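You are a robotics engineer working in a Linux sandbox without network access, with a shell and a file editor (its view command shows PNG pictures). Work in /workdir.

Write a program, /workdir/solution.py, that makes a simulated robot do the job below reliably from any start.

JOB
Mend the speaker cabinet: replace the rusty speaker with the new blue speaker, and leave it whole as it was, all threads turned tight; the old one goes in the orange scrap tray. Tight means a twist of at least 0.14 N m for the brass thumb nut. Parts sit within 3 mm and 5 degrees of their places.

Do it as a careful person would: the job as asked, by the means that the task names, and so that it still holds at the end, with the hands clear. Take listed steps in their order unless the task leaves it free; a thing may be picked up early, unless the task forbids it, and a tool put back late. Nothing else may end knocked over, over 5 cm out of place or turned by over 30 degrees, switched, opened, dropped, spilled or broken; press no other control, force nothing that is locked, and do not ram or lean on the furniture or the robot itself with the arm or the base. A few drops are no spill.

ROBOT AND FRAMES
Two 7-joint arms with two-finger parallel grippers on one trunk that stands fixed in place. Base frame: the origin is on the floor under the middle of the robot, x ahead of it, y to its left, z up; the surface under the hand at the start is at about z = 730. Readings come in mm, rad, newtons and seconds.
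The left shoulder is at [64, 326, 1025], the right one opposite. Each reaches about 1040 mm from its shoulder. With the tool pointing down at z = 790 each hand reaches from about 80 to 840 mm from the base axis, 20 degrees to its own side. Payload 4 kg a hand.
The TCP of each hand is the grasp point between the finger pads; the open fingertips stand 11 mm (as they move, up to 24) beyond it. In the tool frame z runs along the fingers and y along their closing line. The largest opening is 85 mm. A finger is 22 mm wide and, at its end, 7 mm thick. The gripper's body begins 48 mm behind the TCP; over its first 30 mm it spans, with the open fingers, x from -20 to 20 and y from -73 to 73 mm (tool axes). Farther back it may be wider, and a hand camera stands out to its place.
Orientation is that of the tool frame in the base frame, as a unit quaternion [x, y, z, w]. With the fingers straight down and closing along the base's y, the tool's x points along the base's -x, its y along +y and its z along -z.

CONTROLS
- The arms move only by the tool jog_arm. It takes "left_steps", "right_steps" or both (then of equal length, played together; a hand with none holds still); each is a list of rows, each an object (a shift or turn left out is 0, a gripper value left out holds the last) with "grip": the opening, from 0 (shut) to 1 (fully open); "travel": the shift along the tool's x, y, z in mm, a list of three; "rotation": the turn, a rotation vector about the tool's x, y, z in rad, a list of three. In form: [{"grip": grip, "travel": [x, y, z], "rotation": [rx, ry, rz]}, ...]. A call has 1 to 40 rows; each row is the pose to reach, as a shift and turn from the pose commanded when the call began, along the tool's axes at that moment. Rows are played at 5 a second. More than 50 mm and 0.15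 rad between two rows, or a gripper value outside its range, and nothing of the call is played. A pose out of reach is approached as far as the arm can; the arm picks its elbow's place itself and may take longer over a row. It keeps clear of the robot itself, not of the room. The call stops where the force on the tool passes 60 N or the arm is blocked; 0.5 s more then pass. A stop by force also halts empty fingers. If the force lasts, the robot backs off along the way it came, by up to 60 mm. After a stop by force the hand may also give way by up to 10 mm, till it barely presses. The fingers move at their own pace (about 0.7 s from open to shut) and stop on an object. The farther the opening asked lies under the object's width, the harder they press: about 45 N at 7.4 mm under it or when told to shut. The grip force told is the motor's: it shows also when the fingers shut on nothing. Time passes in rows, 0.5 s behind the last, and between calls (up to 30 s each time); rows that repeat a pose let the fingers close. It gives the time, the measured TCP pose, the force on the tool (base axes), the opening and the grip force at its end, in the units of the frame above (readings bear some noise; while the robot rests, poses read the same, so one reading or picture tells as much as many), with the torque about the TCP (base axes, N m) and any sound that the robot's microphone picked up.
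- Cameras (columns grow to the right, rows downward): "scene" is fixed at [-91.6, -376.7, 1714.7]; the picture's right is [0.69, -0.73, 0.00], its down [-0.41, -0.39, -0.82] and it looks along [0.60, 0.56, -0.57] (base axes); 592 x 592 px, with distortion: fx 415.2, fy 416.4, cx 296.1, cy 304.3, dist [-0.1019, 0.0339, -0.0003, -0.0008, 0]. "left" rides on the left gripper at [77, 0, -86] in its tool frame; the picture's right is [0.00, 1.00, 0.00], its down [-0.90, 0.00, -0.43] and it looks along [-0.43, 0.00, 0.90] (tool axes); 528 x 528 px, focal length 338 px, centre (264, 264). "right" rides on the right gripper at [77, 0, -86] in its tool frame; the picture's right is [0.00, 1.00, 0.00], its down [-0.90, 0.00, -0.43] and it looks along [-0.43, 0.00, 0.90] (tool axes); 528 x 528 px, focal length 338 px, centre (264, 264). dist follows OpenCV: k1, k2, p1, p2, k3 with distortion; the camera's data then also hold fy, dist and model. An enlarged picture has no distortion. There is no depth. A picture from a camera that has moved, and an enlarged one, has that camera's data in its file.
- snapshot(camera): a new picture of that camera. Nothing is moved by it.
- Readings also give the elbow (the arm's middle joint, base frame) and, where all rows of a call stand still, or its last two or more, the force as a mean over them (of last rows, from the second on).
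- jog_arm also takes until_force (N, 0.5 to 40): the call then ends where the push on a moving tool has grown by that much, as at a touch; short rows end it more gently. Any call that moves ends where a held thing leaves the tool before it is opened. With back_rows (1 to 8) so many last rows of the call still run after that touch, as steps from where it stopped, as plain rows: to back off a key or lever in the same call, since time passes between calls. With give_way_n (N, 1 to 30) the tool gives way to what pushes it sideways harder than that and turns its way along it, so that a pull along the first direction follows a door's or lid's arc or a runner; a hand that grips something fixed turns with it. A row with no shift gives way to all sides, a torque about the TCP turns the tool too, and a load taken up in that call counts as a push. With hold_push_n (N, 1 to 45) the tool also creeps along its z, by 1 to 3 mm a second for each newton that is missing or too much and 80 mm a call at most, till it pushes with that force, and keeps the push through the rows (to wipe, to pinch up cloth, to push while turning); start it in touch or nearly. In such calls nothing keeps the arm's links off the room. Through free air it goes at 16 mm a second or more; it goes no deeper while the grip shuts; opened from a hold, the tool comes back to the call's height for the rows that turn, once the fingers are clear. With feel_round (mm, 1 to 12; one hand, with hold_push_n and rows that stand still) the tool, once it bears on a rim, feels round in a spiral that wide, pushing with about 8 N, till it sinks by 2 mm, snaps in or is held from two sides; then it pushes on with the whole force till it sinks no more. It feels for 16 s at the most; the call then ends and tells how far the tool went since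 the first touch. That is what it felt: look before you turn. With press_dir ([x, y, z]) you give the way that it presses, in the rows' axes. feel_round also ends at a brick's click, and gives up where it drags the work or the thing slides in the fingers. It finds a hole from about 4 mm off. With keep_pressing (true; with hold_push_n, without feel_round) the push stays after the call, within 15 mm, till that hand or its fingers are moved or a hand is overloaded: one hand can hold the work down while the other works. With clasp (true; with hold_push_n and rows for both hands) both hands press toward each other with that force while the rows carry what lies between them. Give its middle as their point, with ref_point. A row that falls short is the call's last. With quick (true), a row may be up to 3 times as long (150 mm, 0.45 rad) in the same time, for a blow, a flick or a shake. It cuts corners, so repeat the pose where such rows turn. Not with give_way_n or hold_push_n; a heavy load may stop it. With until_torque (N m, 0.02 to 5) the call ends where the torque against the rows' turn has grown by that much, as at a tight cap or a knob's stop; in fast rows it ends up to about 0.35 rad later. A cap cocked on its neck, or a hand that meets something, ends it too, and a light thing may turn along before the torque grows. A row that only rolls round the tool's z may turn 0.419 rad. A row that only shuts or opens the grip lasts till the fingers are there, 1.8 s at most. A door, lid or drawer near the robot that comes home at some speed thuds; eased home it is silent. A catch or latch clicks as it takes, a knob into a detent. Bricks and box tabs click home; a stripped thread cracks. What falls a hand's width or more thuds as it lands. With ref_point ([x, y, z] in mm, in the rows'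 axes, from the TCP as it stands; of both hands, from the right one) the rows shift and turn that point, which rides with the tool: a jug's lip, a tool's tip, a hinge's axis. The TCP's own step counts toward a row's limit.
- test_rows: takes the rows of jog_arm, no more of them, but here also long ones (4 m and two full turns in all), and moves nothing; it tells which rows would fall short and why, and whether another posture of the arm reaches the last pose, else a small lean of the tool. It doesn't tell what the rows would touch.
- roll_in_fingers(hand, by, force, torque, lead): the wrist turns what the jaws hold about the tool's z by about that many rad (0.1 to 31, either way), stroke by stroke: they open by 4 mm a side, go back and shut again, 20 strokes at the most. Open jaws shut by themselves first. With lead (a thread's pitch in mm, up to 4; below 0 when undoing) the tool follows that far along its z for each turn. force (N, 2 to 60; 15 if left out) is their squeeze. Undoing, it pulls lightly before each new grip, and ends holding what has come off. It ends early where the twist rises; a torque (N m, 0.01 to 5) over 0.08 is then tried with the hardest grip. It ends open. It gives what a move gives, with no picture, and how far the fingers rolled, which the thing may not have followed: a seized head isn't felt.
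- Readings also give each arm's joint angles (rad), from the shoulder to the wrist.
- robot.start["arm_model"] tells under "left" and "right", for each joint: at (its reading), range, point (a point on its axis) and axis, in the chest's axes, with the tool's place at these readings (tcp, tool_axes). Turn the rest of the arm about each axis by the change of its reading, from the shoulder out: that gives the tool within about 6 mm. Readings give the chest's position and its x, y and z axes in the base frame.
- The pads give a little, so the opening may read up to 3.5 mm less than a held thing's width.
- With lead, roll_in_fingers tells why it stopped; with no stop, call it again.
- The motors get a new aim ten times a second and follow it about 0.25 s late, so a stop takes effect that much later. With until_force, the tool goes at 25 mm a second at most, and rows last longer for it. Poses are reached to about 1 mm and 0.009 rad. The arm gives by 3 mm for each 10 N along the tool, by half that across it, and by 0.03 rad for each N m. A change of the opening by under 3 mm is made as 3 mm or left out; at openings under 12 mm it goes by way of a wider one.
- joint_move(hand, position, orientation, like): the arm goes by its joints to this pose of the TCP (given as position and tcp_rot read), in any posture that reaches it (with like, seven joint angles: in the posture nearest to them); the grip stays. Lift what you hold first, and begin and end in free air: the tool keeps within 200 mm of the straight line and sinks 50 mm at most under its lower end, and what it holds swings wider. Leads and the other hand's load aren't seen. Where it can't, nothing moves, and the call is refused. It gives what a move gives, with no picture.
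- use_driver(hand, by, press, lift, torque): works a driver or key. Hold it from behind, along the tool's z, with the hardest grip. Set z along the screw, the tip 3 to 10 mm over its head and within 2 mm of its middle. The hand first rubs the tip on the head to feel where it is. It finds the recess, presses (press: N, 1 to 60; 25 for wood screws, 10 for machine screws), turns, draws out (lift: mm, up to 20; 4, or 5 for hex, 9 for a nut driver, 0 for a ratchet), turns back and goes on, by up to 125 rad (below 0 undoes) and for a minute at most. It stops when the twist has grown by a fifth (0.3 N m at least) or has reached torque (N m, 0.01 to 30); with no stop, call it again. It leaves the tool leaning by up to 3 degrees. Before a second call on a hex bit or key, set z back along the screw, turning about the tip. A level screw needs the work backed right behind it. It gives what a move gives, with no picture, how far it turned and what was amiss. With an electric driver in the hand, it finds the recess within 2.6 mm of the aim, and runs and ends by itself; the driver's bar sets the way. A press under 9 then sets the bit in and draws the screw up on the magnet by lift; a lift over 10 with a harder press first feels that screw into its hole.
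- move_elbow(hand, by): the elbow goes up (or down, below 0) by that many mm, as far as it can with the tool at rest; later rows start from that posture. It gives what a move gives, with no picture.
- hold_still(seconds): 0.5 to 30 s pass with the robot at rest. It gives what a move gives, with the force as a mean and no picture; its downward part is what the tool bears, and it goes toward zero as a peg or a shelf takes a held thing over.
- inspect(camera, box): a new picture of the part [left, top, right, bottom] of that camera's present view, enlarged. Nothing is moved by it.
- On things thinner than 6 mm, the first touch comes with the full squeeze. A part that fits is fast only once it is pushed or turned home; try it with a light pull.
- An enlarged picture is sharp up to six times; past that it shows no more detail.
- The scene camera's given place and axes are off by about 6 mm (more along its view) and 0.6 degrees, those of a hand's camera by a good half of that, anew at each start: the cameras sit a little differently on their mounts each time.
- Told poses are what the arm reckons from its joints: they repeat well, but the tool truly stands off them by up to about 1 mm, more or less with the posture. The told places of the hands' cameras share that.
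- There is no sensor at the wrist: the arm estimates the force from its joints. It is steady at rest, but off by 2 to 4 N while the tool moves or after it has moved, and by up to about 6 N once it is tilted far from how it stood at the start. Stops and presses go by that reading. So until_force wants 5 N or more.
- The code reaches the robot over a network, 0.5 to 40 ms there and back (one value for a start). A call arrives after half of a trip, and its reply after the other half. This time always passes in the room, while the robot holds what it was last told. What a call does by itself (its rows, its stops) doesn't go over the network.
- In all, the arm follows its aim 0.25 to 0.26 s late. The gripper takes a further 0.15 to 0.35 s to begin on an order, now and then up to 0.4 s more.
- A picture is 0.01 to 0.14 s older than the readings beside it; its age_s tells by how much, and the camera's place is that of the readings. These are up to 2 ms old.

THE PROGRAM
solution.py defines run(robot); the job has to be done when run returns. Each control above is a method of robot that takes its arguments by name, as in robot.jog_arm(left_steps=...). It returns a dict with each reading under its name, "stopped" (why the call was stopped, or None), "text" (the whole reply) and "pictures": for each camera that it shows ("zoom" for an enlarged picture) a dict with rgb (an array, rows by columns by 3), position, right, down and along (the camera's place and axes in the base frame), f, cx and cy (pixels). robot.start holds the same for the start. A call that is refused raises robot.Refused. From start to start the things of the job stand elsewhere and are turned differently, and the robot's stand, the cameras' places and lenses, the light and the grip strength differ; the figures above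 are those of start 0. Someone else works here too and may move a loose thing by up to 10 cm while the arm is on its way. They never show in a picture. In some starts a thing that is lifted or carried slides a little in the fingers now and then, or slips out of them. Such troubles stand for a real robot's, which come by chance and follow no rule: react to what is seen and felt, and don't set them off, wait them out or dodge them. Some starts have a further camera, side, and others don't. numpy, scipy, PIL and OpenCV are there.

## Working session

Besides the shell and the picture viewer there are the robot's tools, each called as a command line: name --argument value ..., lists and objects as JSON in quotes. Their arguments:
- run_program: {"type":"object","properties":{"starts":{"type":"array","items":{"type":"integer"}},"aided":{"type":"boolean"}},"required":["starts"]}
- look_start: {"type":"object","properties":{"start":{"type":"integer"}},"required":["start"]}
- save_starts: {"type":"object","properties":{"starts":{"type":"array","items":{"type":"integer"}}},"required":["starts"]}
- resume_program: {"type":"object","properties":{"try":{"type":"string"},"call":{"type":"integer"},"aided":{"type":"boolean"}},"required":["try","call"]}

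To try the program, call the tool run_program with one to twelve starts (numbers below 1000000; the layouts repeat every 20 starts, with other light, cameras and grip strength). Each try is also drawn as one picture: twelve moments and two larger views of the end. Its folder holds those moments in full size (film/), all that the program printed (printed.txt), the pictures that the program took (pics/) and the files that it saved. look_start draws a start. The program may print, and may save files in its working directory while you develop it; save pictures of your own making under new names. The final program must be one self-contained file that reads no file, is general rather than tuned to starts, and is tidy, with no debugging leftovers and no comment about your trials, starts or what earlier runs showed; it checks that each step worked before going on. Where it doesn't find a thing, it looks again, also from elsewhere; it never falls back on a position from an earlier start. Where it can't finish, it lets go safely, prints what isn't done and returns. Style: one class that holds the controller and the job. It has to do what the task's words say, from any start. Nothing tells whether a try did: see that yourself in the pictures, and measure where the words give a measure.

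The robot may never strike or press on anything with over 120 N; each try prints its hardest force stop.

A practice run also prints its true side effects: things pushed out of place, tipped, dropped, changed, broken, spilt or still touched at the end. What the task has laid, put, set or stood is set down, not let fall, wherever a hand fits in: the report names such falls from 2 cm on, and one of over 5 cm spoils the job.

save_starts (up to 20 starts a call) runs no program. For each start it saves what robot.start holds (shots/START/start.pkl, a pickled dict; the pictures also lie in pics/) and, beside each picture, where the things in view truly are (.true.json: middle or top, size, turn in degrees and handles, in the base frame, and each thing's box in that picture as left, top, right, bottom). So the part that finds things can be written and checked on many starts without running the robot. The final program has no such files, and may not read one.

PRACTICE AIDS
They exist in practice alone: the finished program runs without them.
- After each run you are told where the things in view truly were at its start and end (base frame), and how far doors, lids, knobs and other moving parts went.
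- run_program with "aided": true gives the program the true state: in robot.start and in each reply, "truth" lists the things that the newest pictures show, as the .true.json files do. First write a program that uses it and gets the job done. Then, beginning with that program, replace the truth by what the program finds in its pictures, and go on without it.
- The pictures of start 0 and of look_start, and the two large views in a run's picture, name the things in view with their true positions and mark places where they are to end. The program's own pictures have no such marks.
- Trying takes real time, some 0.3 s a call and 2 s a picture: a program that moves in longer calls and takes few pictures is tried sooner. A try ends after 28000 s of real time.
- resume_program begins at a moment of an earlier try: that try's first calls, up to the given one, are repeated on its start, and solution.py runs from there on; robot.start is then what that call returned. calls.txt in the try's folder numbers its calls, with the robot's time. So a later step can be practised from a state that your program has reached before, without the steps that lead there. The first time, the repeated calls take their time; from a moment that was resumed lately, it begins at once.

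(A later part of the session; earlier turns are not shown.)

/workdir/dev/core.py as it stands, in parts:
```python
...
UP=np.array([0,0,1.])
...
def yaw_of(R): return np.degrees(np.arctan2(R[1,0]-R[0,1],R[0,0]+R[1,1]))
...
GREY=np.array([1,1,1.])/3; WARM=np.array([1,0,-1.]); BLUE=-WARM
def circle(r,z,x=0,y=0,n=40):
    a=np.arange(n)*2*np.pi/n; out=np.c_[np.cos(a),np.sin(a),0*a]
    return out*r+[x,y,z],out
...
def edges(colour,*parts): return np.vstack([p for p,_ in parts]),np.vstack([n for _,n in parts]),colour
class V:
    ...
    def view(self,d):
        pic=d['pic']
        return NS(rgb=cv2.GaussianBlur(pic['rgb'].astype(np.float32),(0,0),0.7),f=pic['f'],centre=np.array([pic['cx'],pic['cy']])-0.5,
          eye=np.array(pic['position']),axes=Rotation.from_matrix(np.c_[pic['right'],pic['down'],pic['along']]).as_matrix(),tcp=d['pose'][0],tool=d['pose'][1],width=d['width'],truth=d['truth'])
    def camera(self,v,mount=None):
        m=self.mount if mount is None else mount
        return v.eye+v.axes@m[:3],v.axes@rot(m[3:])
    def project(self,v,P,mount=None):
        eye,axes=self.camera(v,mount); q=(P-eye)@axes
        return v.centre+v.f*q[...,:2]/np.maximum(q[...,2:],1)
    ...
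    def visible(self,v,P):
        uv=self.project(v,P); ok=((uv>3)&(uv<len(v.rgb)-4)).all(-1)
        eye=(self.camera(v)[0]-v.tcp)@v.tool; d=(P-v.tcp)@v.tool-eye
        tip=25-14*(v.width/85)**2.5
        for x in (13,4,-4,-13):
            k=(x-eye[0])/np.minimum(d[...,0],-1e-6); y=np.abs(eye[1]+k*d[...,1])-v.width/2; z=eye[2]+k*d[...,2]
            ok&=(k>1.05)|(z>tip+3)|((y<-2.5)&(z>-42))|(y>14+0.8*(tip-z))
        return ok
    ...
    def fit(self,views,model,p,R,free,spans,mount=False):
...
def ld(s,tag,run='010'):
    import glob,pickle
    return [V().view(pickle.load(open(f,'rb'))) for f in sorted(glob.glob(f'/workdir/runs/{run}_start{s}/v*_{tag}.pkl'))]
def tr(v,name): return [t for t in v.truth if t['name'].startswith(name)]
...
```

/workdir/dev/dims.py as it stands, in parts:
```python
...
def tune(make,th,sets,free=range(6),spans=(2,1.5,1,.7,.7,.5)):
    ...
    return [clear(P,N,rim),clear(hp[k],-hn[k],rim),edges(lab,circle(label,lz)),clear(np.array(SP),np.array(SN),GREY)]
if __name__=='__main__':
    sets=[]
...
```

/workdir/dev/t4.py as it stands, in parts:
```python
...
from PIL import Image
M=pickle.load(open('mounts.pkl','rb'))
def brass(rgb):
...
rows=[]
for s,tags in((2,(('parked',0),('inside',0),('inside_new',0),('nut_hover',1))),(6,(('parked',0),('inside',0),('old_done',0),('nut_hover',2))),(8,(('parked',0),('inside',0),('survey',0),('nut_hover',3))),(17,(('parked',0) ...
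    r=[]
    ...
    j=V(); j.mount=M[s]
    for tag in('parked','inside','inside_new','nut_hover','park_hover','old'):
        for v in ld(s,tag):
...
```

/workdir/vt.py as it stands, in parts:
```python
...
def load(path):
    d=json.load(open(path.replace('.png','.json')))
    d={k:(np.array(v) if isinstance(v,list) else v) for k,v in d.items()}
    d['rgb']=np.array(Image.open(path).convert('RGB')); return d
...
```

View /tmp/a.jpg

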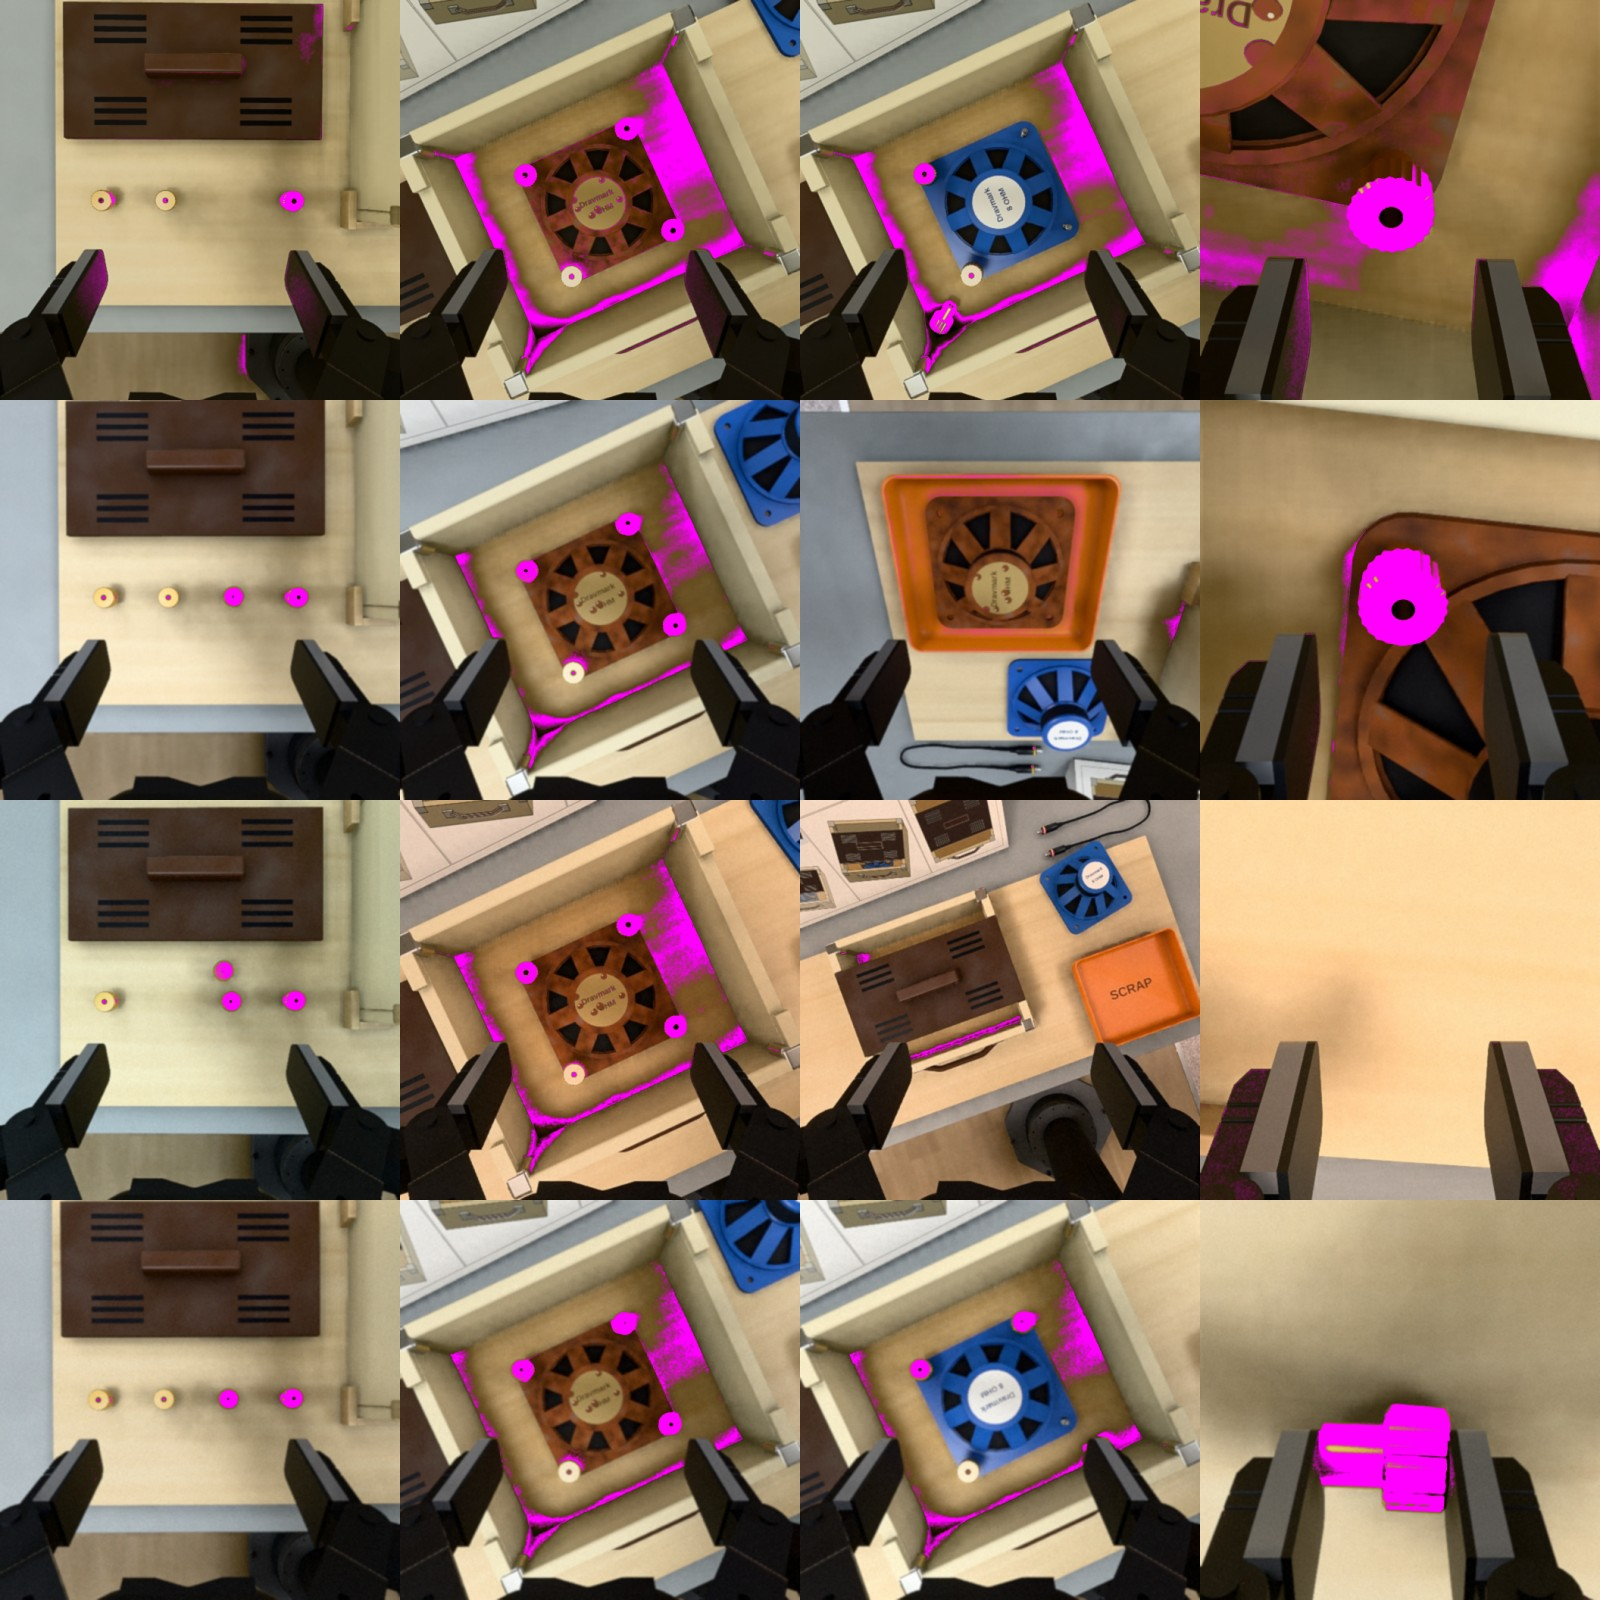

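```bash
cd /workdir/dev && cat > t5.py <<'E'
from core import *
import pickle,glob
from PIL import Image
M=pickle.load(open('mounts.pkl','rb'))
ims=[]
for s in (2,17,19,34):
    j=V(); j.mount=M[s]
    for v in ld(s,'*'):
        for t in tr(v,'brass'):
            c=np.array(t['centre'])
            if t['tilt']>60 and j.visible(v,c+circle(14,0,n=8)[0]).all():
                uv=j.project(v,c); r=30*v.f/np.linalg.norm(c-v.eye)
                im=cv2.getRectSubPix(v.rgb,(int(2*r),int(2*r)),tuple(map(float,uv))); im=cv2.resize(np.clip(im,0,255).astype(np.uint8),(240,240),interpolation=cv2.INTER_CUBIC)
                cv2.putText(im,'%d %d'%(s,r),(2,12),0,.45,(255,0,0)); ims.append(im)
print(len(ims)); ims=ims[::max(1,len(ims)//24)][:32]; ims+=[0*ims[0]]*(-len(ims)%8)
Image.fromarray(np.vstack([np.hstack(ims[i:i+8]) for i in range(0,len(ims),8)])).save('/tmp/a.jpg',quality=90)
E
python3 t5.py
```

```text
22
```

View /tmp/a.jpg

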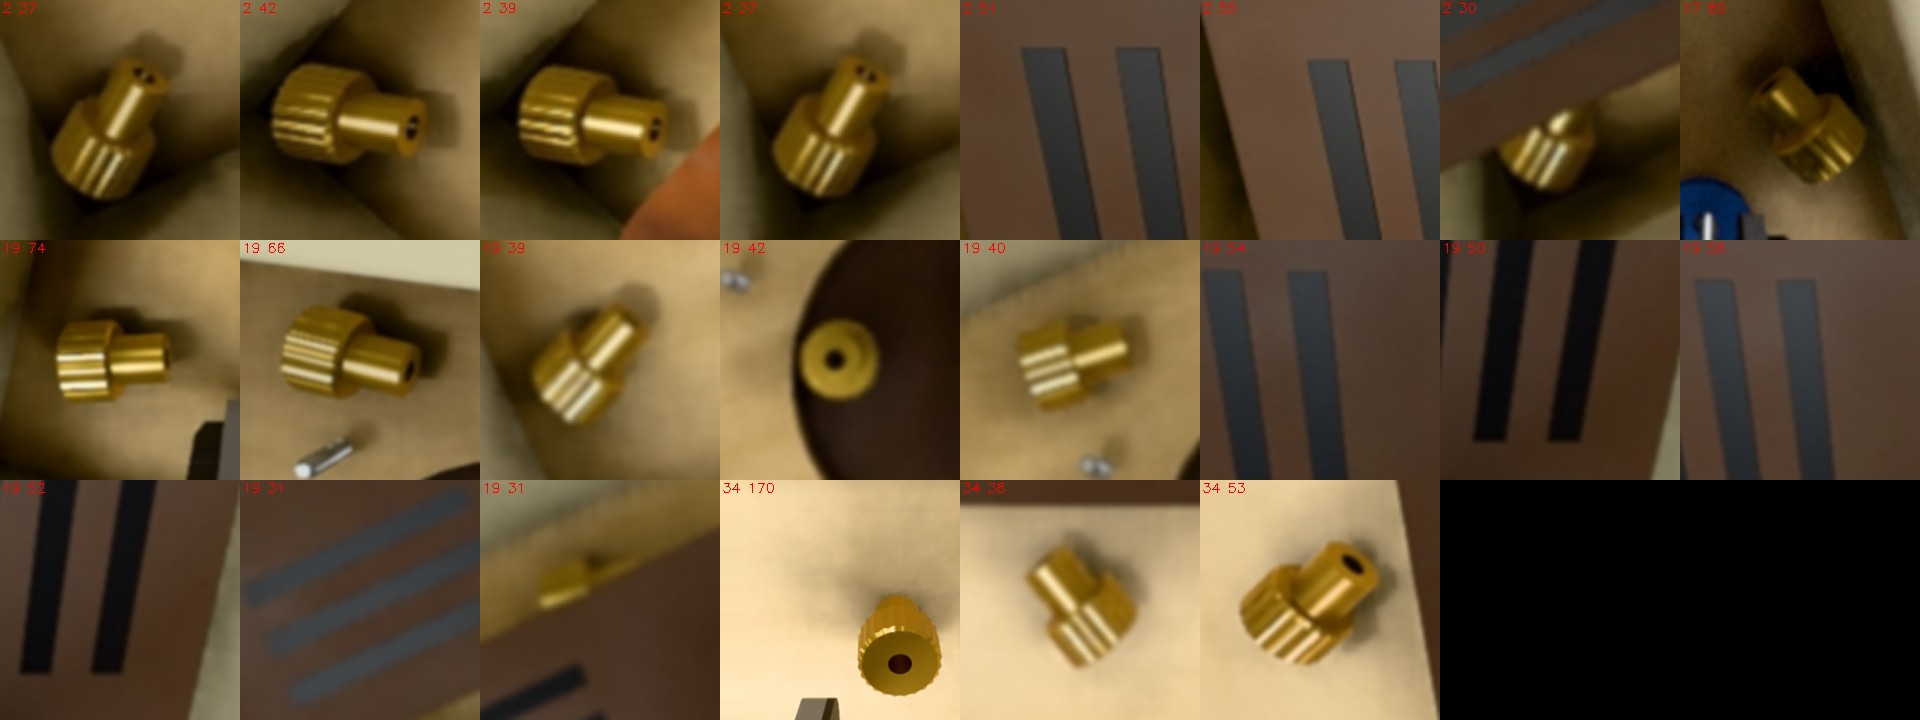

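```bash
cd /workdir && for d in runs/009_start* runs/010_start*; do echo -n "$d: "; grep -B2 "heard: pop" $d/printed.txt | sed 's/.*\[\(.*\)\] 90.*F \[\(.*\)\] Tz.*/\1 \2/' | awk '{printf "%s/%s  ",$3,$6}'; echo -n " | snap: "; grep -B2 "heard: snap" $d/printed.txt | sed 's/.*\[\(.*\)\] [-0-9]*\/0.*F \[\(.*\)\] Tz.*/\1 \2/' | awk '{printf "%s/%s  ",$3,$6}'; echo; done; cd dev; cat > dims2.py <<'E'
from dims import *
def stud(eye,r,top,tr_,x=0,y=0,low=5):
    d=np.r_[eye[:2]-[x,y],0]; d/=np.linalg.norm(d); s=np.cross(UP,d)
    P=[[x,y,z]+k*r*s for z in np.linspace(low,top-2,6) for k in(1,-1)]; N=[np.r_[k*s,UP] for z in range(6) for k in(1,-1)]
    for a in np.radians(np.linspace(-70,70,9)):
        n=-d*np.cos(a)+s*np.sin(a); P.append([x,y,top]+tr_*n); N.append(np.r_[n,np.cross(n,UP)])
    return np.array(P),np.array(N)
def baffle(eye,hole,r,top,tr_):
    return [edges(-GREY,circle(hole,0,n=60)),edges(BLUE,*[stud(eye,r,top,tr_,49*i,49*j,3) for i in(1,-1) for j in(1,-1)])]
def inner(eye,hole,deep):
    return [edges(-GREY,circle(hole,-deep,n=60))]
if __name__=='__main__':
    sets=[]
    for s in (2,3,5,6,7,9,10,11,17,34):
        vs=ld(s,'studs'); t=tr(vs[0],'cream')[0]
        j=V(); j.mount=M[s]; p,R,q,n=j.fit(vs[1:],lambda e:baffle(e,52,2.5,16,2.3),np.r_[np.array(t['centre'][:2])+[11,0],758.6],np.eye(3),[0,1,5],(2,1))
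        sets.append([M[s],vs[1:],p,R])
    th=tune(baffle,dict(hole=52,r=2.5,top=16,tr_=2.3),sets,free=[0,1,5],spans=(1,1,.7,.5,.5))
    for st in sets:
        j=V(); j.mount=st[0]; p,R,q,n=j.fit(st[1],lambda e:baffle(e,**th),st[2],st[3],[0,1,2,5],(1,.5,.5)); a=j.fit(st[1],lambda e:baffle(e,**th)[1:],p,R,[0,1,5],(1,.5,.5))
        print(p,'%.2f %.2f'%(yaw_of(R),q),a[0]-p,'%.2f %.2f'%(yaw_of(a[1]),a[2]))
E
python3 dims2.py
```

```text
runs/009_start0: 843.3/0.6  843.2/1.6  849.6/-1.9   | snap: 
runs/009_start1: 842.6/-0.1  842.6/0.0  848.8/0.0   | snap: 
runs/009_start14: 843./-0.1  843./-10.1  855.1/-1.7   | snap: 
runs/010_start10: 843.5/-0.9  843.4/0.8  848./-1.3   | snap: 843.7/4.9  843.5/10.6  842.7/16.3  
runs/010_start11: 842.9/0.0  842.8/1.2  847.5/-2.1   | snap: 844.5/7.3  844.3/13.0  843.5/18.1  
runs/010_start17: 843.3/1.3  843.3/-5.3  854.2/-3.5   | snap: 844.8/11.2  844.4/16.4  843.6/21.2  
runs/010_start19: 842.7/-0.1  842.7/-8.0  854.9/-2.4   | snap: 
runs/010_start2: 843.1/-1.2  843.1/-13.3  855.1/-1.8   | snap: 844.4/10.1  844.3/15.6  843.2/21.3  
runs/010_start3: 842.6/0.5  842.7/1.1  850.7/-0.8   | snap: 844.2/4.9  844.2/10.6  843.1/16.2  
runs/010_start34: 842.8/-2.0  842.8/-0.2  851.1/-2.4   | snap: back/38.0,  845.2/4.1  844.3/7.4  
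runs/010_start5: 843.1/0.6  843.1/0.5  849./-1.0   | snap: 846.9/4.1  846.7/9.9  846./15.3  
runs/010_start6: 842.7/-1.4  842.7/-12.0  854.5/-1.9   | snap: 843.8/5.1  843.7/10.2  842.7/13.5  
runs/010_start7: 843.2/-1.1  843.1/-0.9  847.1/-2.7   | snap: 845.4/3.8  845.1/8.1  844.3/13.6  
runs/010_start8: 843.2/-1.1  843.3/-13.3  854.5/-2.6   | snap: 
runs/010_start9: 843.5/-1.1  842.8/-1.2  848.7/-3.1   | snap: 
1 0.127 {'hole': 51.85, 'r': 2.5, 'top': 15.96, 'tr_': 2.16}
1 0.072 {'hole': 51.81, 'r': 2.5, 'top': 16.04, 'tr_': 2.07}
0.7 0.058 {'hole': 51.79, 'r': 2.51, 'top': 16.09, 'tr_': 2.03}
0.5 0.056 {'hole': 51.79, 'r': 2.51, 'top': 16.09, 'tr_': 2.02}
0.5 0.055 {'hole': 51.79, 'r': 2.51, 'top': 16.13, 'tr_': 2.01}
[681.44 140.65 758.88] 0.19 0.90 [-0.03  0.02  0.  ] 0.18 0.79
[681.14 139.98 758.53] -0.11 0.80 [-0.01  0.03  0.  ] -0.11 0.69
[681.64 239.57 758.04] 0.23 0.90 [0.01 0.03 0.  ] 0.24 0.84
[681.51 189.33 758.02] -0.43 0.84 [-0.01  0.02  0.  ] -0.41 0.84
[680.73  89.39 758.71] 0.21 0.89 [0.02 0.04 0.  ] 0.22 0.84
[680.56 140.1  758.99] 0.29 0.83 [-0.01  0.02  0.  ] 0.30 0.72
[680.34 189.49 758.06] -0.40 0.89 [-0.01  0.01  0.  ] -0.40 0.80
[680.75 140.19 757.67] -0.40 0.83 [-0.   -0.01  0.  ] -0.40 0.82
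[680.28 139.91 758.86] -0.50 0.85 [-0.01 -0.01  0.  ] -0.49 0.76
[680.49  38.8  758.56] -0.17 0.90 [-0.03  0.    0.  ] -0.18 0.82
```

```bash
cd /workdir/dev && cat > dims3.py <<'E'
from dims import *
def nut(eye,head=9.8,collar=6.3,bore=2.8,h=12,L=24,ct=0,cb=0,ce=0):
    P,N=[],[]; ring=circle(1,0,n=32)[1]; far=np.hypot(*eye[:2]); phi=np.arctan2(eye[1],eye[0])
    for r,top,bottom,cs in((head,0,-h,(ct,cb)),(collar,-h,-L,(0,ce))):
        for z,s,c in((top,1,cs[0]),(bottom,-1,cs[1])):
            n=ring[(ring@eye>10)!=(s*(eye[2]-z)>0)]
            P.append((r-c)*n+z*UP); N.append(np.c_[n+s*UP,np.cross(n,UP)])
        if far>40:
            for a in phi+np.array([1,-1])*np.arccos(r/far):
                n=np.array([np.cos(a),np.sin(a),0]); P.append(r*n+np.linspace(top-1.5,bottom+1.5,5)[:,None]*UP); N.append(np.tile(np.r_[n,UP],(5,1)))
    P,N=np.vstack(P),np.vstack(N); ray=(eye-P)/np.linalg.norm(eye-P,axis=1)[:,None]
    Q=P[:,None]+np.arange(-24,25)[:,None]*ray[:,None]; z=Q[...,2]
    keep=~((np.hypot(Q[...,0],Q[...,1])<np.where(z>-11.8,9.2,5.5))&(z<-.2)&(z>-23.8)).any(1)
    out=[(P[keep],N[keep],None)]
    if abs(eye[2]+12)>0.3*far: out.append(edges(-GREY,circle(bore,0 if eye[2]>0 else -L,n=20)))
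    return out
def draw(j,v,model,p,R,r=22,size=300):
    uv0=j.project(v,p-12*R[:,2]); k=size/(2*r*v.f/np.linalg.norm(p-v.eye))
    im=cv2.warpAffine(np.clip(v.rgb,0,255).astype(np.uint8),np.array([[k,0,size/2-k*uv0[0]],[0,k,size/2-k*uv0[1]]]),(size,size),flags=cv2.INTER_CUBIC)
    for P,N,c in (model(R.T@(j.camera(v)[0]-p)) if callable(model) else model):
        W=p+P@R.T
        for u,ok in zip((j.project(v,W)-uv0)*k+size/2,j.visible(v,W)): cv2.circle(im,tuple(int(x*16) for x in u),24,(0,255,0) if ok else (255,0,0),-1,cv2.LINE_AA,4)
    return im
def sheet(ims,cols,out='/tmp/a.jpg'):
    from PIL import Image
    ims=ims+[0*ims[0]]*(-len(ims)%cols); Image.fromarray(np.vstack([np.hstack(ims[i:i+cols]) for i in range(0,len(ims),cols)])).save(out,quality=88)
if __name__=='__main__':
    sets=[]
    for s in (2,3,5,6,7,9,10,11):
        for tag in('park_hover','nut_hover','nut_grip'):
          for v in ld(s,tag):
            T=tr(v,'brass')
            if not T: continue
            t=min(T,key=lambda t:np.linalg.norm(np.array(t['centre'])-v.tcp)); c=np.array(t['centre'])+12.6*UP
            if t['tilt'] or np.linalg.norm((c-v.tcp)[:2])>20: continue
            sets.append([M[s],[v],c,np.eye(3)])
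    th=tune(nut,dict(head=9.8,collar=6.3,bore=2.8,h=12,L=24,ct=0,cb=0),sets,free=[0,1],spans=(1.5,1,1,.7,.7))
    ims=[]
    for st in sets[::4][:21]:
        j=V(); j.mount=st[0]; ims.append(draw(j,st[1][0],lambda e:nut(e,**th),st[2],st[3],size=270))
    sheet(ims,7)
E
python3 dims3.py
```

```text
1.5 0.123 {'head': 9.91, 'collar': 6.28, 'bore': 2.77, 'h': 11.38, 'L': 23.7, 'ct': 0.35, 'cb': 0.1}
1 0.063 {'head': 9.97, 'collar': 6.24, 'bore': 2.77, 'h': 11.11, 'L': 23.78, 'ct': 0.47, 'cb': 0.11}
1 0.054 {'head': 9.98, 'collar': 6.22, 'bore': 2.77, 'h': 11.01, 'L': 23.81, 'ct': 0.53, 'cb': 0.11}
0.7 0.046 {'head': 9.99, 'collar': 6.21, 'bore': 2.77, 'h': 10.98, 'L': 23.86, 'ct': 0.55, 'cb': 0.11}
0.7 0.044 {'head': 10.0, 'collar': 6.2, 'bore': 2.77, 'h': 10.94, 'L': 23.88, 'ct': 0.57, 'cb': 0.1}
```

View /tmp/a.jpg

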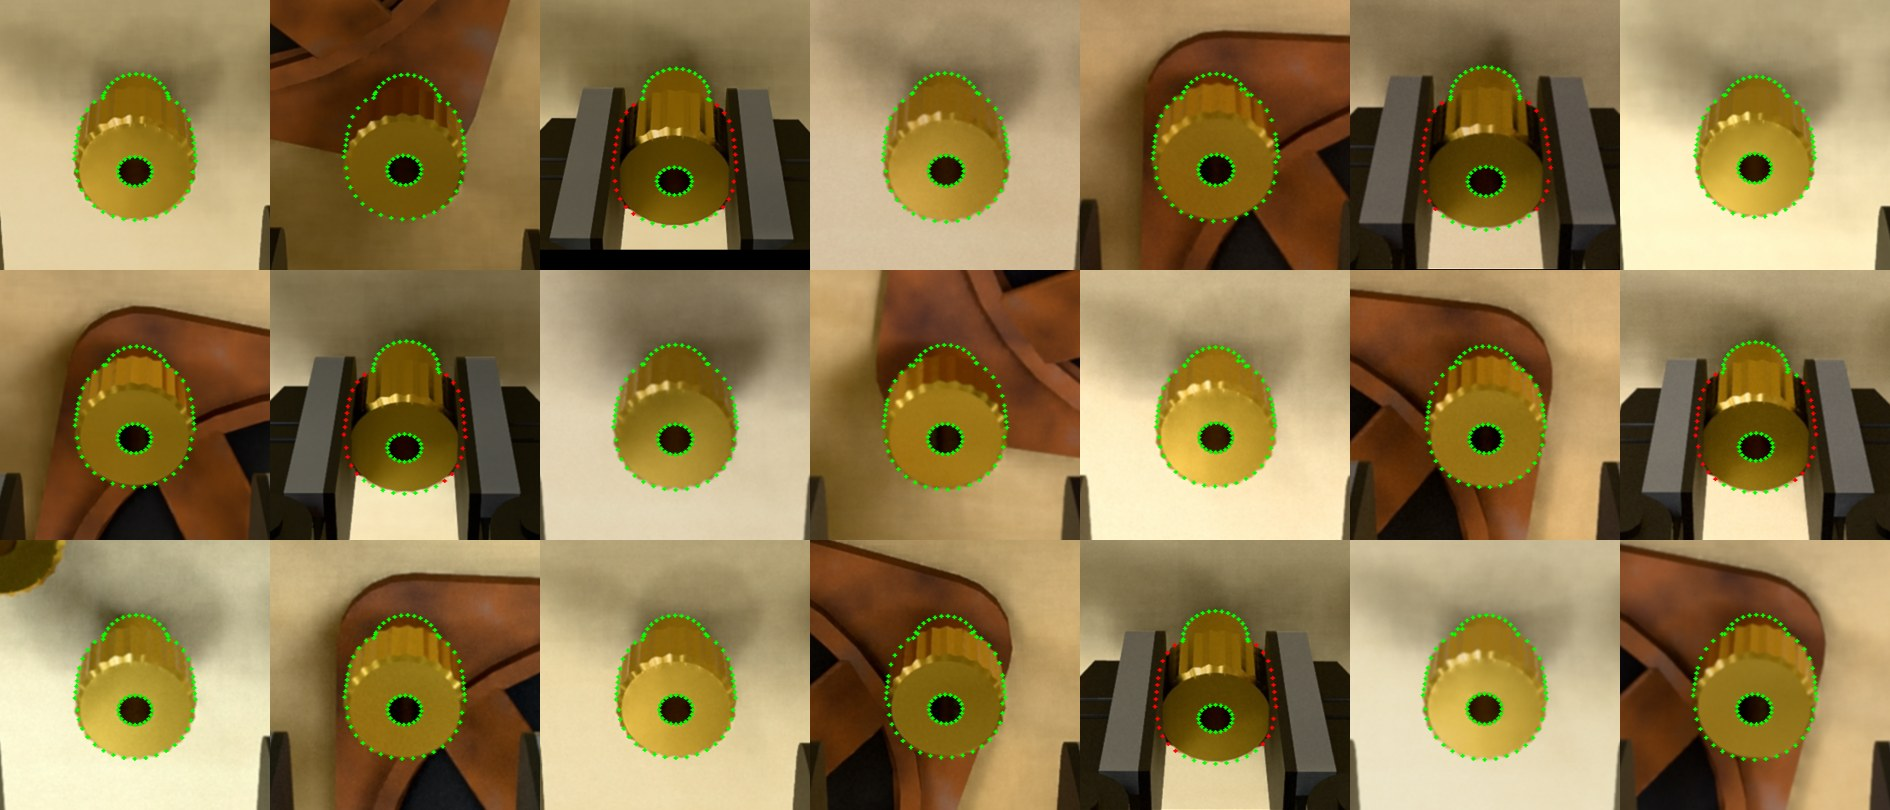

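```bash
cd /workdir/dev && cat > p0_head.py <<'E'
"""Mend the speaker cabinet: swap the rusty speaker for the blue one.

Lengths are in mm and angles in degrees, in the robot's base frame. A pose is a
pair (point, rotation matrix). Things are found by matching their outlines in
the pictures of the hand cameras.
"""
from itertools import product
from types import SimpleNamespace

import cv2
import numpy as np
from numpy.lib.stride_tricks import sliding_window_view
from numpy.linalg import norm
from scipy.spatial.transform import Rotation

UP = np.array([0.0, 0.0, 1.0])
LEVEL = np.eye(3)
SIGNS = ((-1, 1), (1, 1), (-1, -1), (1, -1))

# Colour weights that fall across an edge, along its outward normal.
LIGHT = np.ones(3) / 3
BLUE = np.array([-1.0, 0.0, 1.0])

# Which of x, y, z and the turns about them a fit may change.
FLAT, UPRIGHT, FREE = (0, 1, 5), (0, 1, 2, 5), (0, 1, 2, 3, 4, 5)


def turn(vector):
    """The rotation matrix of a rotation vector in radians."""
    return Rotation.from_rotvec(vector).as_matrix()


def spin(angle):
    """A turn about the upright axis."""
    return turn(np.radians(angle) * UP)


def pitch(angle):
    """A turn about the y axis."""
    return turn([0, np.radians(angle), 0])


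def wrap(angle, period=360):
    return (angle + period / 2) % period - period / 2


def yaw_of(rotation):
    return np.degrees(np.arctan2(rotation[1, 0] - rotation[0, 1], rotation[0, 0] + rotation[1, 1]))


def lean_of(rotation):
    return np.degrees(np.arccos(np.clip(rotation[2, 2], -1, 1)))


def azimuth_of(vector):
    return np.degrees(np.arctan2(vector[1], vector[0]))


def circle(radius, z=0, x=0, y=0, count=40):
    """Points of a level circle, with their outward normals and tangents."""
    angles = np.arange(count) * 2 * np.pi / count
    out = np.c_[np.cos(angles), np.sin(angles), np.zeros(count)]
    return np.stack([out * radius + [x, y, z], out, np.cross(out, UP)], 1)


def rectangle(half_x, half_y, z=0, x=0, y=0, corner=1.5, step=5):
    """The same for the straight sides of a level rectangle."""
    edge = []
    for out, half, length in ((LEVEL[0], half_x, half_y), (LEVEL[1], half_y, half_x)):
        along = np.cross(out, UP)
        places = np.linspace(corner - length, length - corner, max(2, int(2 * length / step)))
        edge += [(side * half * out + s * along + [x, y, z], side * out, along) for s in places for side in (1, -1)]
    return np.array(edge)


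def flanks(eye, radius, heights, x=0, y=0):
    """The same for the two sides of an upright cylinder seen from eye."""
    offset = eye[:2] - [x, y]
    spread = np.degrees(np.arccos(radius / max(norm(offset), radius)))
    outs = [spin(azimuth_of(offset) + side * spread)[:, 0] for side in (1, -1)]
    return np.array([(radius * out + [x, y, z], out, UP) for out in outs for z in heights])


E
cat > p1_see.py <<'E'
    # ------------------------------------------------------------ outlines
    # Each gives a list of (edge, colour) in the thing's own frame, as seen from
    # eye. With colour None any change of colour counts as the edge.

    SLOTS = np.vstack([rectangle(2.5, 25, 0, i * x, j * 70) for i, j in SIGNS for x in (28, 39, 50)])
    SPOKES = np.array([[[32 + 13 * f, 8.1 * side, 22.2 - 10 * f], [0, side, 0], [13, 0, -10]] @ spin(angle).T
                       for angle in range(0, 360, 45) for side in (1, -1) for f in np.linspace(0, 1, 4)])
    HOLES = np.vstack([circle(3.2, 4, 49 * i, 49 * j, 12) for i, j in SIGNS])
    FLANGE = rectangle(62, 62, 4, corner=16)
    RIM = rectangle(77, 87, 28, corner=20)
    RING = circle(1, count=32)

    def panel_outline(self, eye):
        """The vent slots; the origin is the middle of the plate's top."""
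        return [(self.SLOTS, BLUE)]

    def tray_outline(self, eye):
        """The rim; the origin is under the middle of the floor."""
        return [(self.RIM, None)]

    def speaker_outline(self, eye):
        """Flange, holes, spokes and label; the origin is under the flange."""
        def faces(edge):
            return ((eye - edge[:, 0]) * edge[:, 1]).sum(1) > 0

        def unhidden(edge):
            points = edge[:, 0]
            clear = np.ones(len(edge), bool)
            for z, radius in ((20, 42), (32, 29), (48, 29)):
                crossing = points + (eye - points) * ((z - points[:, 2:]) / (eye[2] - points[:, 2:]))
                clear &= (points[:, 2] > z - 9) | (norm(crossing[:, :2], axis=1) > radius)
            return edge[clear]

        flange = self.FLANGE.copy()
        flange[faces(flange), 0, 2] = 0
        return [(unhidden(np.vstack([flange, self.HOLES[faces(self.HOLES)]])), None),
                (np.vstack([unhidden(self.SPOKES), circle(21.15, 48)]), LIGHT)]

    def stud_edge(self, eye, x=0, y=0):
        tip = circle(2, 16.1, x, y, 24)
        behind = tip[:, 1, :2] @ (eye[:2] - [x, y]) < -0.3 * norm(eye[:2] - [x, y])
        return np.vstack([flanks(eye, 2.5, np.linspace(6, 14, 6), x, y), tip[behind]])

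    def stud_outline(self, eye):
        """One stud in front of the blue flange; the origin is its foot."""
        return [(self.stud_edge(eye), -BLUE)]

    def baffle_outline(self, eye):
        """The bare opening and its studs; the origin is the opening's middle."""
        return [(circle(51.8), -LIGHT), (np.vstack([self.stud_edge(eye, 49 * i, 49 * j) for i, j in SIGNS]), BLUE)]

    def nut_outline(self, eye):
        """Contour and bore; the origin is the nut's middle, z points to its head."""
        parts, facing, aside = [], self.RING[:, 1] @ eye > 10, norm(eye[:2])
        for radius, z, cap in ((9.45, 12, 1), (9.9, 1, -1), (6.2, -11.9, -1)):
            rim = self.RING[facing != (cap * (eye[2] - z) > 0)]
            rim[:, 0] = radius * rim[:, 0] + z * UP
            rim[:, 1] += cap * UP
            parts.append(rim)
        if aside > 40:
            parts += [flanks(eye, 10, np.linspace(2, 10, 5)), flanks(eye, 6.2, np.linspace(-10.5, -1.5, 5))]
        edge = np.vstack(parts)
        sight = eye - edge[:, 0]
        line = edge[:, :1] + np.arange(-24, 25, 1.5)[:, None] * (sight / norm(sight, axis=1)[:, None])[:, None]
        inside = (norm(line[..., :2], axis=2) < np.where(line[..., 2] > 1.2, 9.2, 5.5)) & (abs(line[..., 2]) < 11.7)
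        outline = [(edge[~inside.any(1)], None)]
        if abs(eye[2]) > 0.3 * aside:
            outline.append((circle(2.77, np.copysign(12, eye[2]), count=20), -LIGHT))
        return outline

    # -------------------------------------------------------------- seeing

    def camera(self, view, mount=None):
        """Place and axes of the camera of a view, corrected for how it sits on its mount."""
        mount = self.mounts[view.hand] if mount is None else mount
        return view.eye + view.axes @ mount[:3], view.axes @ turn(mount[3:])

    def project(self, view, points, mount=None):
        eye, axes = self.camera(view, mount)
        local = (points - eye) @ axes
        return view.centre + view.focal * local[..., :2] / np.maximum(local[..., 2:], 1)

    def visible(self, view, points):
        """Which points lie inside the picture and are not behind the fingers."""
        pixels = self.project(view, points)
        seen = ((pixels > 3) & (pixels < len(view.rgb) - 4)).all(-1)
        eye = (self.camera(view)[0] - view.tcp) @ view.tool
        sight = (points - view.tcp) @ view.tool - eye
        tip = self.fingertip(view.width)
        for x in (13, 4, -4, -13):
            share = (x - eye[0]) / np.minimum(sight[..., 0], -1e-6)
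            y = abs(eye[1] + share * sight[..., 1]) - view.width / 2
            z = eye[2] + share * sight[..., 2]
            seen &= (share > 1.05) | (z > tip + 4) | ((y < -2.5) & (z > -42)) | (y > 15 + 0.8 * (tip - z))
        return seen

    @staticmethod
    def fingertip(width):
        """How far the fingertips stand beyond the TCP at an opening."""
        return 24 - 13 * (width / 85) ** 2.5

    @staticmethod
    def sample(image, pixels):
        pixels = pixels.astype(np.float32)
        return cv2.remap(image, pixels[..., 0], pixels[..., 1], cv2.INTER_LINEAR, borderMode=cv2.BORDER_REPLICATE)

    def trace(self, view, edge, colour, span):
        """Look across an edge, span to either side, for where the picture shows it.

        Returns the pixels, the edge's normals in mm per pixel and where an edge was found.
        """
        pixels = self.project(view, edge[:, 0])
        out, along = (self.project(view, edge[:, 0] + 0.05 * edge[:, k]) - pixels for k in (1, 2))
        along /= norm(along, axis=1)[:, None] + 1e-12
        across = along[:, ::-1] * [1, -1]
        across *= np.sign((across * out).sum(1))[:, None]
        scale = (edge[:, 0] - view.eye) @ view.axes[:, 2] / view.focal
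        reach = max(2.5, span / np.median(scale))
        step = max(0.5, reach / 24)
        offsets = np.arange(-np.ceil(reach / step) - 2, np.ceil(reach / step) + 3) * step
        line = pixels[:, None] + offsets[:, None] * across[:, None]
        rgb = sum(self.sample(view.rgb, line + k * along[:, None]) for k in (-1, 0, 1)) / 3
        change = rgb[:, :-4] + rgb[:, 1:-3] - rgb[:, 3:-1] - rgb[:, 4:]
        fall = norm(change, axis=2) if colour is None else change @ colour
        offsets = offsets[2:-2]
        best = np.clip(np.argmax(fall * (1 - 0.4 * (offsets / reach) ** 2), 1), 1, len(offsets) - 2)
        before, peak, after = (fall[np.arange(len(fall)), best + k] for k in (-1, 0, 1))
        shift = offsets[best] + step * np.clip((before - after) / np.minimum(2 * (before + after) - 4 * peak, -1e-6), -1, 1)
        return pixels + shift[:, None] * across, across * scale[:, None], (peak >= np.maximum(before, after)) & (peak > 5)

    def fit(self, views, outline, pose, free, spans=(2.5, 1.5, 1, 0.7), calibrate=False):
        """Refine a pose until the outline lies on the edges in the views.

        Returns the pose and the share of the outline that matches. With calibrate,
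        the camera's seat on its mount is refined along with it.
        """
        (point, rotation), hand = pose, views[0].hand
        free = list(free) + list(range(6, 12)) * calibrate
        nudge = np.repeat([1e-2, 1e-4] * 2, 3)
        prior = np.diag(np.repeat([0.1, 2, 0.3, 100], 3)[free] ** 2)
        for span in spans:
            found, shown, whole = [], 0, 0
            for view in views:
                for edge, colour in outline((self.camera(view)[0] - point) @ rotation):
                    placed = edge @ rotation.T
                    placed[:, 0] += point
                    seen = self.visible(view, placed[:, 0])
                    shown, whole = shown + seen.sum(), whole + len(edge)
                    if seen.any():
                        pixels, normals, good = self.trace(view, placed[seen], colour, span)
                        found.append((view, placed[seen][good, 0] - point, pixels[good], normals[good]))
            if shown < 0.2 * whole or not shown:
                return pose, 0.0

            def misfit(x):
                mount, turned = self.mounts[hand] + x[6:], turn(x[3:6])
                return np.concatenate([((self.project(v, point + x[:3] + arms @ turned.T, mount) - at) * n).sum(1)
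                                       for v, arms, at, n in found])

            x = np.zeros(12)
            errors = misfit(x)
            slopes = np.stack([(misfit(np.diag(nudge)[k]) - errors) / nudge[k] for k in free], 1)
            for width in (0.5, 0.5, 0.35, 0.25, 0.25, 0.25):
                weighted = slopes.T / (1 + (errors / (span * width)) ** 2) ** 2
                x[free] -= np.linalg.solve(weighted @ slopes + prior, weighted @ errors + prior @ x[free])
                errors = misfit(x)
            point, rotation = point + x[:3], turn(x[3:6]) @ rotation
            self.mounts[hand] = self.mounts[hand] + x[6:]
        return (point, rotation), (abs(errors) < 0.7 * span).sum() / shown

    def search(self, view, thing, around, reach):
        """Poses within reach of a point at which the view shows a thing's outline, best first.

        The view is mapped onto a level plane. Tile by tile, the outline of each way that
        the thing may rest is slid over the directions of the edges in that map.
        """
        eye, cell, level = self.camera(view)[0], thing.cell, around[2] + thing.level
        slack = min(15, int(np.ceil(reach / cell)))
        tile = 2 * slack + 1
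        rings = int(np.ceil((reach / cell - slack) / tile - 1e-6))
        half = rings * tile + slack + int(thing.radius / cell)
        grid = around * [1, 1, 0] + level * UP + np.moveaxis(np.mgrid[-half:half + 1, -half:half + 1, :1] * cell, 0, -1)[:, :, 0]
        blur = max(0.3, 0.45 * cell * view.focal / norm(around - eye))
        flat = self.sample(cv2.GaussianBlur(view.rgb, (0, 0), blur), self.project(view, grid))
        seen = self.visible(view, grid)
        dx, dy = (cv2.Sobel(np.sqrt(flat + 8), -1, k, 1 - k, scale=1 / 8) for k in (0, 1))
        field = ((dx + 1j * dy) ** 2).sum(2) / ((dx * dx + dy * dy).sum(2) + 0.04) * seen
        field = cv2.GaussianBlur(np.dstack([field.real, field.imag]), (0, 0), 0.7) @ np.array([1, 1j])
        windows = sliding_window_view(field.astype(np.complex64), (tile, tile))
        coloured = cv2.blur((thing.colour(*np.moveaxis(flat + 4, -1, 0)) & seen).astype(np.float32),
                            (tile + int(thing.radius / cell) // 2,) * 2)

        def onto_map(points, z):
            return eye + (points - eye) * ((z - eye[2]) / np.minimum(points[..., 2:] - eye[2], -1))

        matches = []
        for i, j in product(half + tile * np.arange(-rings, rings + 1), repeat=2):
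            if coloured[i, j] < 0.01:
                continue
            for height, rotation in thing.rests(onto_map(grid[i, j], level)):
                point = onto_map(grid[i, j], height + thing.level) - thing.level * UP
                edge = np.vstack([e for e, _ in thing.outline((eye - point) @ rotation)]) @ rotation.T
                places = onto_map(point + edge[:, 0], level)
                along = (onto_map(point + edge[:, 0] + 0.05 * edge[:, 2], level) - places)[:, :2] @ [1, 1j]
                cells = np.clip(np.rint((places - grid[slack, slack])[:, :2] / cell).astype(int), 0, len(windows) - 1)
                normals = -np.conj(along / (abs(along) + 1e-12)).astype(np.complex64) ** 2
                score = np.tensordot(normals, windows[cells[:, 0], cells[:, 1]], 1).real / len(edge)
                a, b = np.unravel_index(score.argmax(), score.shape)
                point = onto_map(grid[i + a - slack, j + b - slack], height + thing.level) - thing.level * UP
                matches.append((score[a, b], (point, rotation)))
        return sorted(matches, key=lambda match: -match[0])
E
cat > off.py <<'E'
"offline harness: the perception methods on saved views"
import pickle,glob,sys,time,os
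import numpy as np
np.set_printoptions(precision=2,suppress=True,linewidth=200)
D='/workdir/dev/'
exec(open(D+'p0_head.py').read()+'class See:\n'+open(D+'p1_see.py').read())
NS=SimpleNamespace
M=pickle.load(open(D+'mounts.pkl','rb')); S=(2,3,5,6,7,8,9,10,11,17,19,34)
def mk(d):
    pic=d['pic']
    return NS(hand=d.get('hand','left'),rgb=cv2.GaussianBlur(pic['rgb'].astype(np.float32),(0,0),0.7),focal=pic['f'],centre=np.array([pic['cx'],pic['cy']])-0.5,
      eye=np.array(pic['position']),axes=Rotation.from_matrix(np.c_[pic['right'],pic['down'],pic['along']]).as_matrix(),tcp=d['pose'][0],tool=d['pose'][1],width=d['width'],truth=d['truth'])
def ld(s,tag,run='010'): return [mk(pickle.load(open(f,'rb'))) for f in sorted(glob.glob(f'/workdir/runs/{run}_start{s}/v*_{tag}.pkl'))]
def tr(v,name): return [t for t in v.truth if t['name'].startswith(name)]
def see(s):
    j=See(); j.mounts={'left':M[s].copy(),'right':np.zeros(6)}; return j
def draw(j,v,outline,pose,r=22,size=300,txt=''):
    p,R=pose; uv0=j.project(v,p); k=size/(2*r*v.focal/norm(p-v.eye))
    im=cv2.warpAffine(np.clip(v.rgb,0,255).astype(np.uint8),np.array([[k,0,size/2-k*uv0[0]],[0,k,size/2-k*uv0[1]]]),(size,size),flags=cv2.INTER_CUBIC)
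    for e,c in outline(R.T@(j.camera(v)[0]-p)):
        W=p+e[:,0]@R.T
        for u,ok in zip((j.project(v,W)-uv0)*k+size/2,j.visible(v,W)):
            if abs(u).max()<2000: cv2.circle(im,tuple(int(x*16) for x in u),18,(0,255,0) if ok else (255,0,0),-1,cv2.LINE_AA,4)
    cv2.putText(im,txt,(2,12),0,.42,(255,0,255)); return im
def sheet(ims,cols,out='/tmp/a.jpg'):
    from PIL import Image
    ims=ims+[0*ims[0]]*(-len(ims)%cols); Image.fromarray(np.vstack([np.hstack(ims[i:i+cols]) for i in range(0,len(ims),cols)])).save(out,quality=88)
E
cat > t6.py <<'E'
from off import *
anyc=lambda r,g,b:r>0
for s in S:
    j=see(s); j.mounts['left']*=0; v=ld(s,'survey')[0]; line=str(s)
    for name,key,th,z,around,reach in (
      ('panel','brown',NS(outline=j.panel_outline,cell=2,level=0,radius=125,colour=lambda r,g,b:(g<.85*r)&(g<110),rests=lambda p:[(817,spin(a)) for a in range(-90,90,3)]),817,[680,120],200),
      ('new','new',NS(outline=j.speaker_outline,cell=2,level=14,radius=110,colour=lambda r,g,b:b>1.4*r,rests=lambda p:[(742,spin(a)) for a in range(0,90,5)]),742,[720,-120],200),
      ('tray','orange',NS(outline=j.tray_outline,cell=2.5,level=28,radius=125,colour=lambda r,g,b:(g<.65*r)&(r>140),rests=lambda p:[(742,spin(a)) for a in range(-90,90,4)]),742,[600,-150],200)):
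        t0=time.time(); m=j.search(v,th,np.r_[around,z],reach); t=tr(v,key)[0]; c=np.array(t['centre'])
        (p,R),q=j.fit([v],th.outline,m[0][1],UPRIGHT,(3,2,1.5))
        false=next((x[0] for x in m if norm((x[1][0]-c)[:2])>25),0)
        line+=' | %s %.2f/%.2f q%.2f %s %.1f %.1fs'%(name,m[0][0],false,q,(p-np.r_[c[:2],z]).round(0),wrap(yaw_of(R)-t['yaw'],90),time.time()-t0)
    print(line)
E
python3 t6.py
```

```text
2 | panel 0.57/0.45 q0.98 [-0.  2.  2.] -0.3 4.0s | new 0.86/0.23 q0.96 [-1.  1.  3.] -0.1 0.6s | tray 0.84/0.65 q0.54 [ 0.  3. -1.] -0.5 2.8s
3 | panel 0.58/0.44 q0.84 [ 4. -4.  6.] -0.2 2.0s | new 0.81/0.31 q0.91 [ 3. -5.  4.] -0.7 0.2s | tray 0.82/0.53 q0.76 [ 3. -2.  6.] -0.4 0.2s
5 | panel 0.52/0.39 q0.92 [ 0.  2. -1.] -0.3 1.1s | new 0.86/0.30 q0.93 [-0.  2. -6.] -0.1 0.2s | tray 0.79/0.55 q0.83 [-1.  5. -0.] -0.3 0.2s
6 | panel 0.59/0.45 q0.87 [ 1. -1.  1.] 0.1 1.0s | new 0.90/0.25 q0.88 [ 1. -3. -1.] 0.1 0.2s | tray 0.79/0.52 q0.88 [ 1.  4. 10.] 0.0 0.2s
7 | panel 0.68/0.45 q0.87 [-0. -4. -4.] -0.0 0.9s | new 0.89/0.30 q0.88 [-0. -5. -4.] 0.1 0.2s | tray 0.72/0.72 q0.56 [ 0. 30. -6.] 0.1 0.2s
8 | panel 0.57/0.43 q0.88 [ 0. -1.  2.] -0.1 2.9s | new 0.87/0.32 q0.95 [ 0. -2.  1.] 0.3 0.3s | tray 0.85/0.58 q0.67 [ 0. -1. -0.] -0.2 0.4s
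9 | panel 0.54/0.47 q0.84 [-1.  0. -2.] -0.1 1.8s | new 0.88/0.27 q0.94 [-1. -2. -2.] -0.6 0.3s | tray 0.84/0.60 q0.34 [1. 3. 1.] -3.0 0.6s
10 | panel 0.58/0.52 q0.90 [-1. -0. -3.] -0.2 2.4s | new 0.82/0.31 q0.98 [-2. -1. -4.] -0.2 0.5s | tray 0.79/0.53 q0.76 [-2.  5.  3.] -0.3 0.2s
11 | panel 0.57/0.44 q0.86 [2. 0. 2.] -0.4 1.0s | new 0.85/0.35 q0.81 [ 1. -2. -1.] -0.6 0.2s | tray 0.84/0.59 q0.74 [1. 1. 2.] -0.4 0.4s
17 | panel 0.56/0.46 q0.84 [4. 3. 3.] -0.1 3.0s | new 0.88/0.31 q0.71 [ 5.  1. -1.] -0.6 0.2s | tray 0.87/0.63 q0.82 [ 4.  2. -1.] -0.1 0.3s
19 | panel 0.61/0.44 q0.84 [-1.  6. -3.] -0.0 0.9s | new 0.83/0.23 q0.85 [ 0.  4. -6.] -0.0 0.2s | tray 0.78/0.78 q0.42 [ 5. 43.  5.] -0.1 0.2sTraceback (most recent call last):
  File "/workdir/dev/t6.py", line 9, in <module>
    t0=time.time(); m=j.search(v,th,np.r_[around,z],reach); t=tr(v,key)[0]; c=np.array(t['centre'])
                                                              ~~~~~~~~~^^^
IndexError: list index out of range
```

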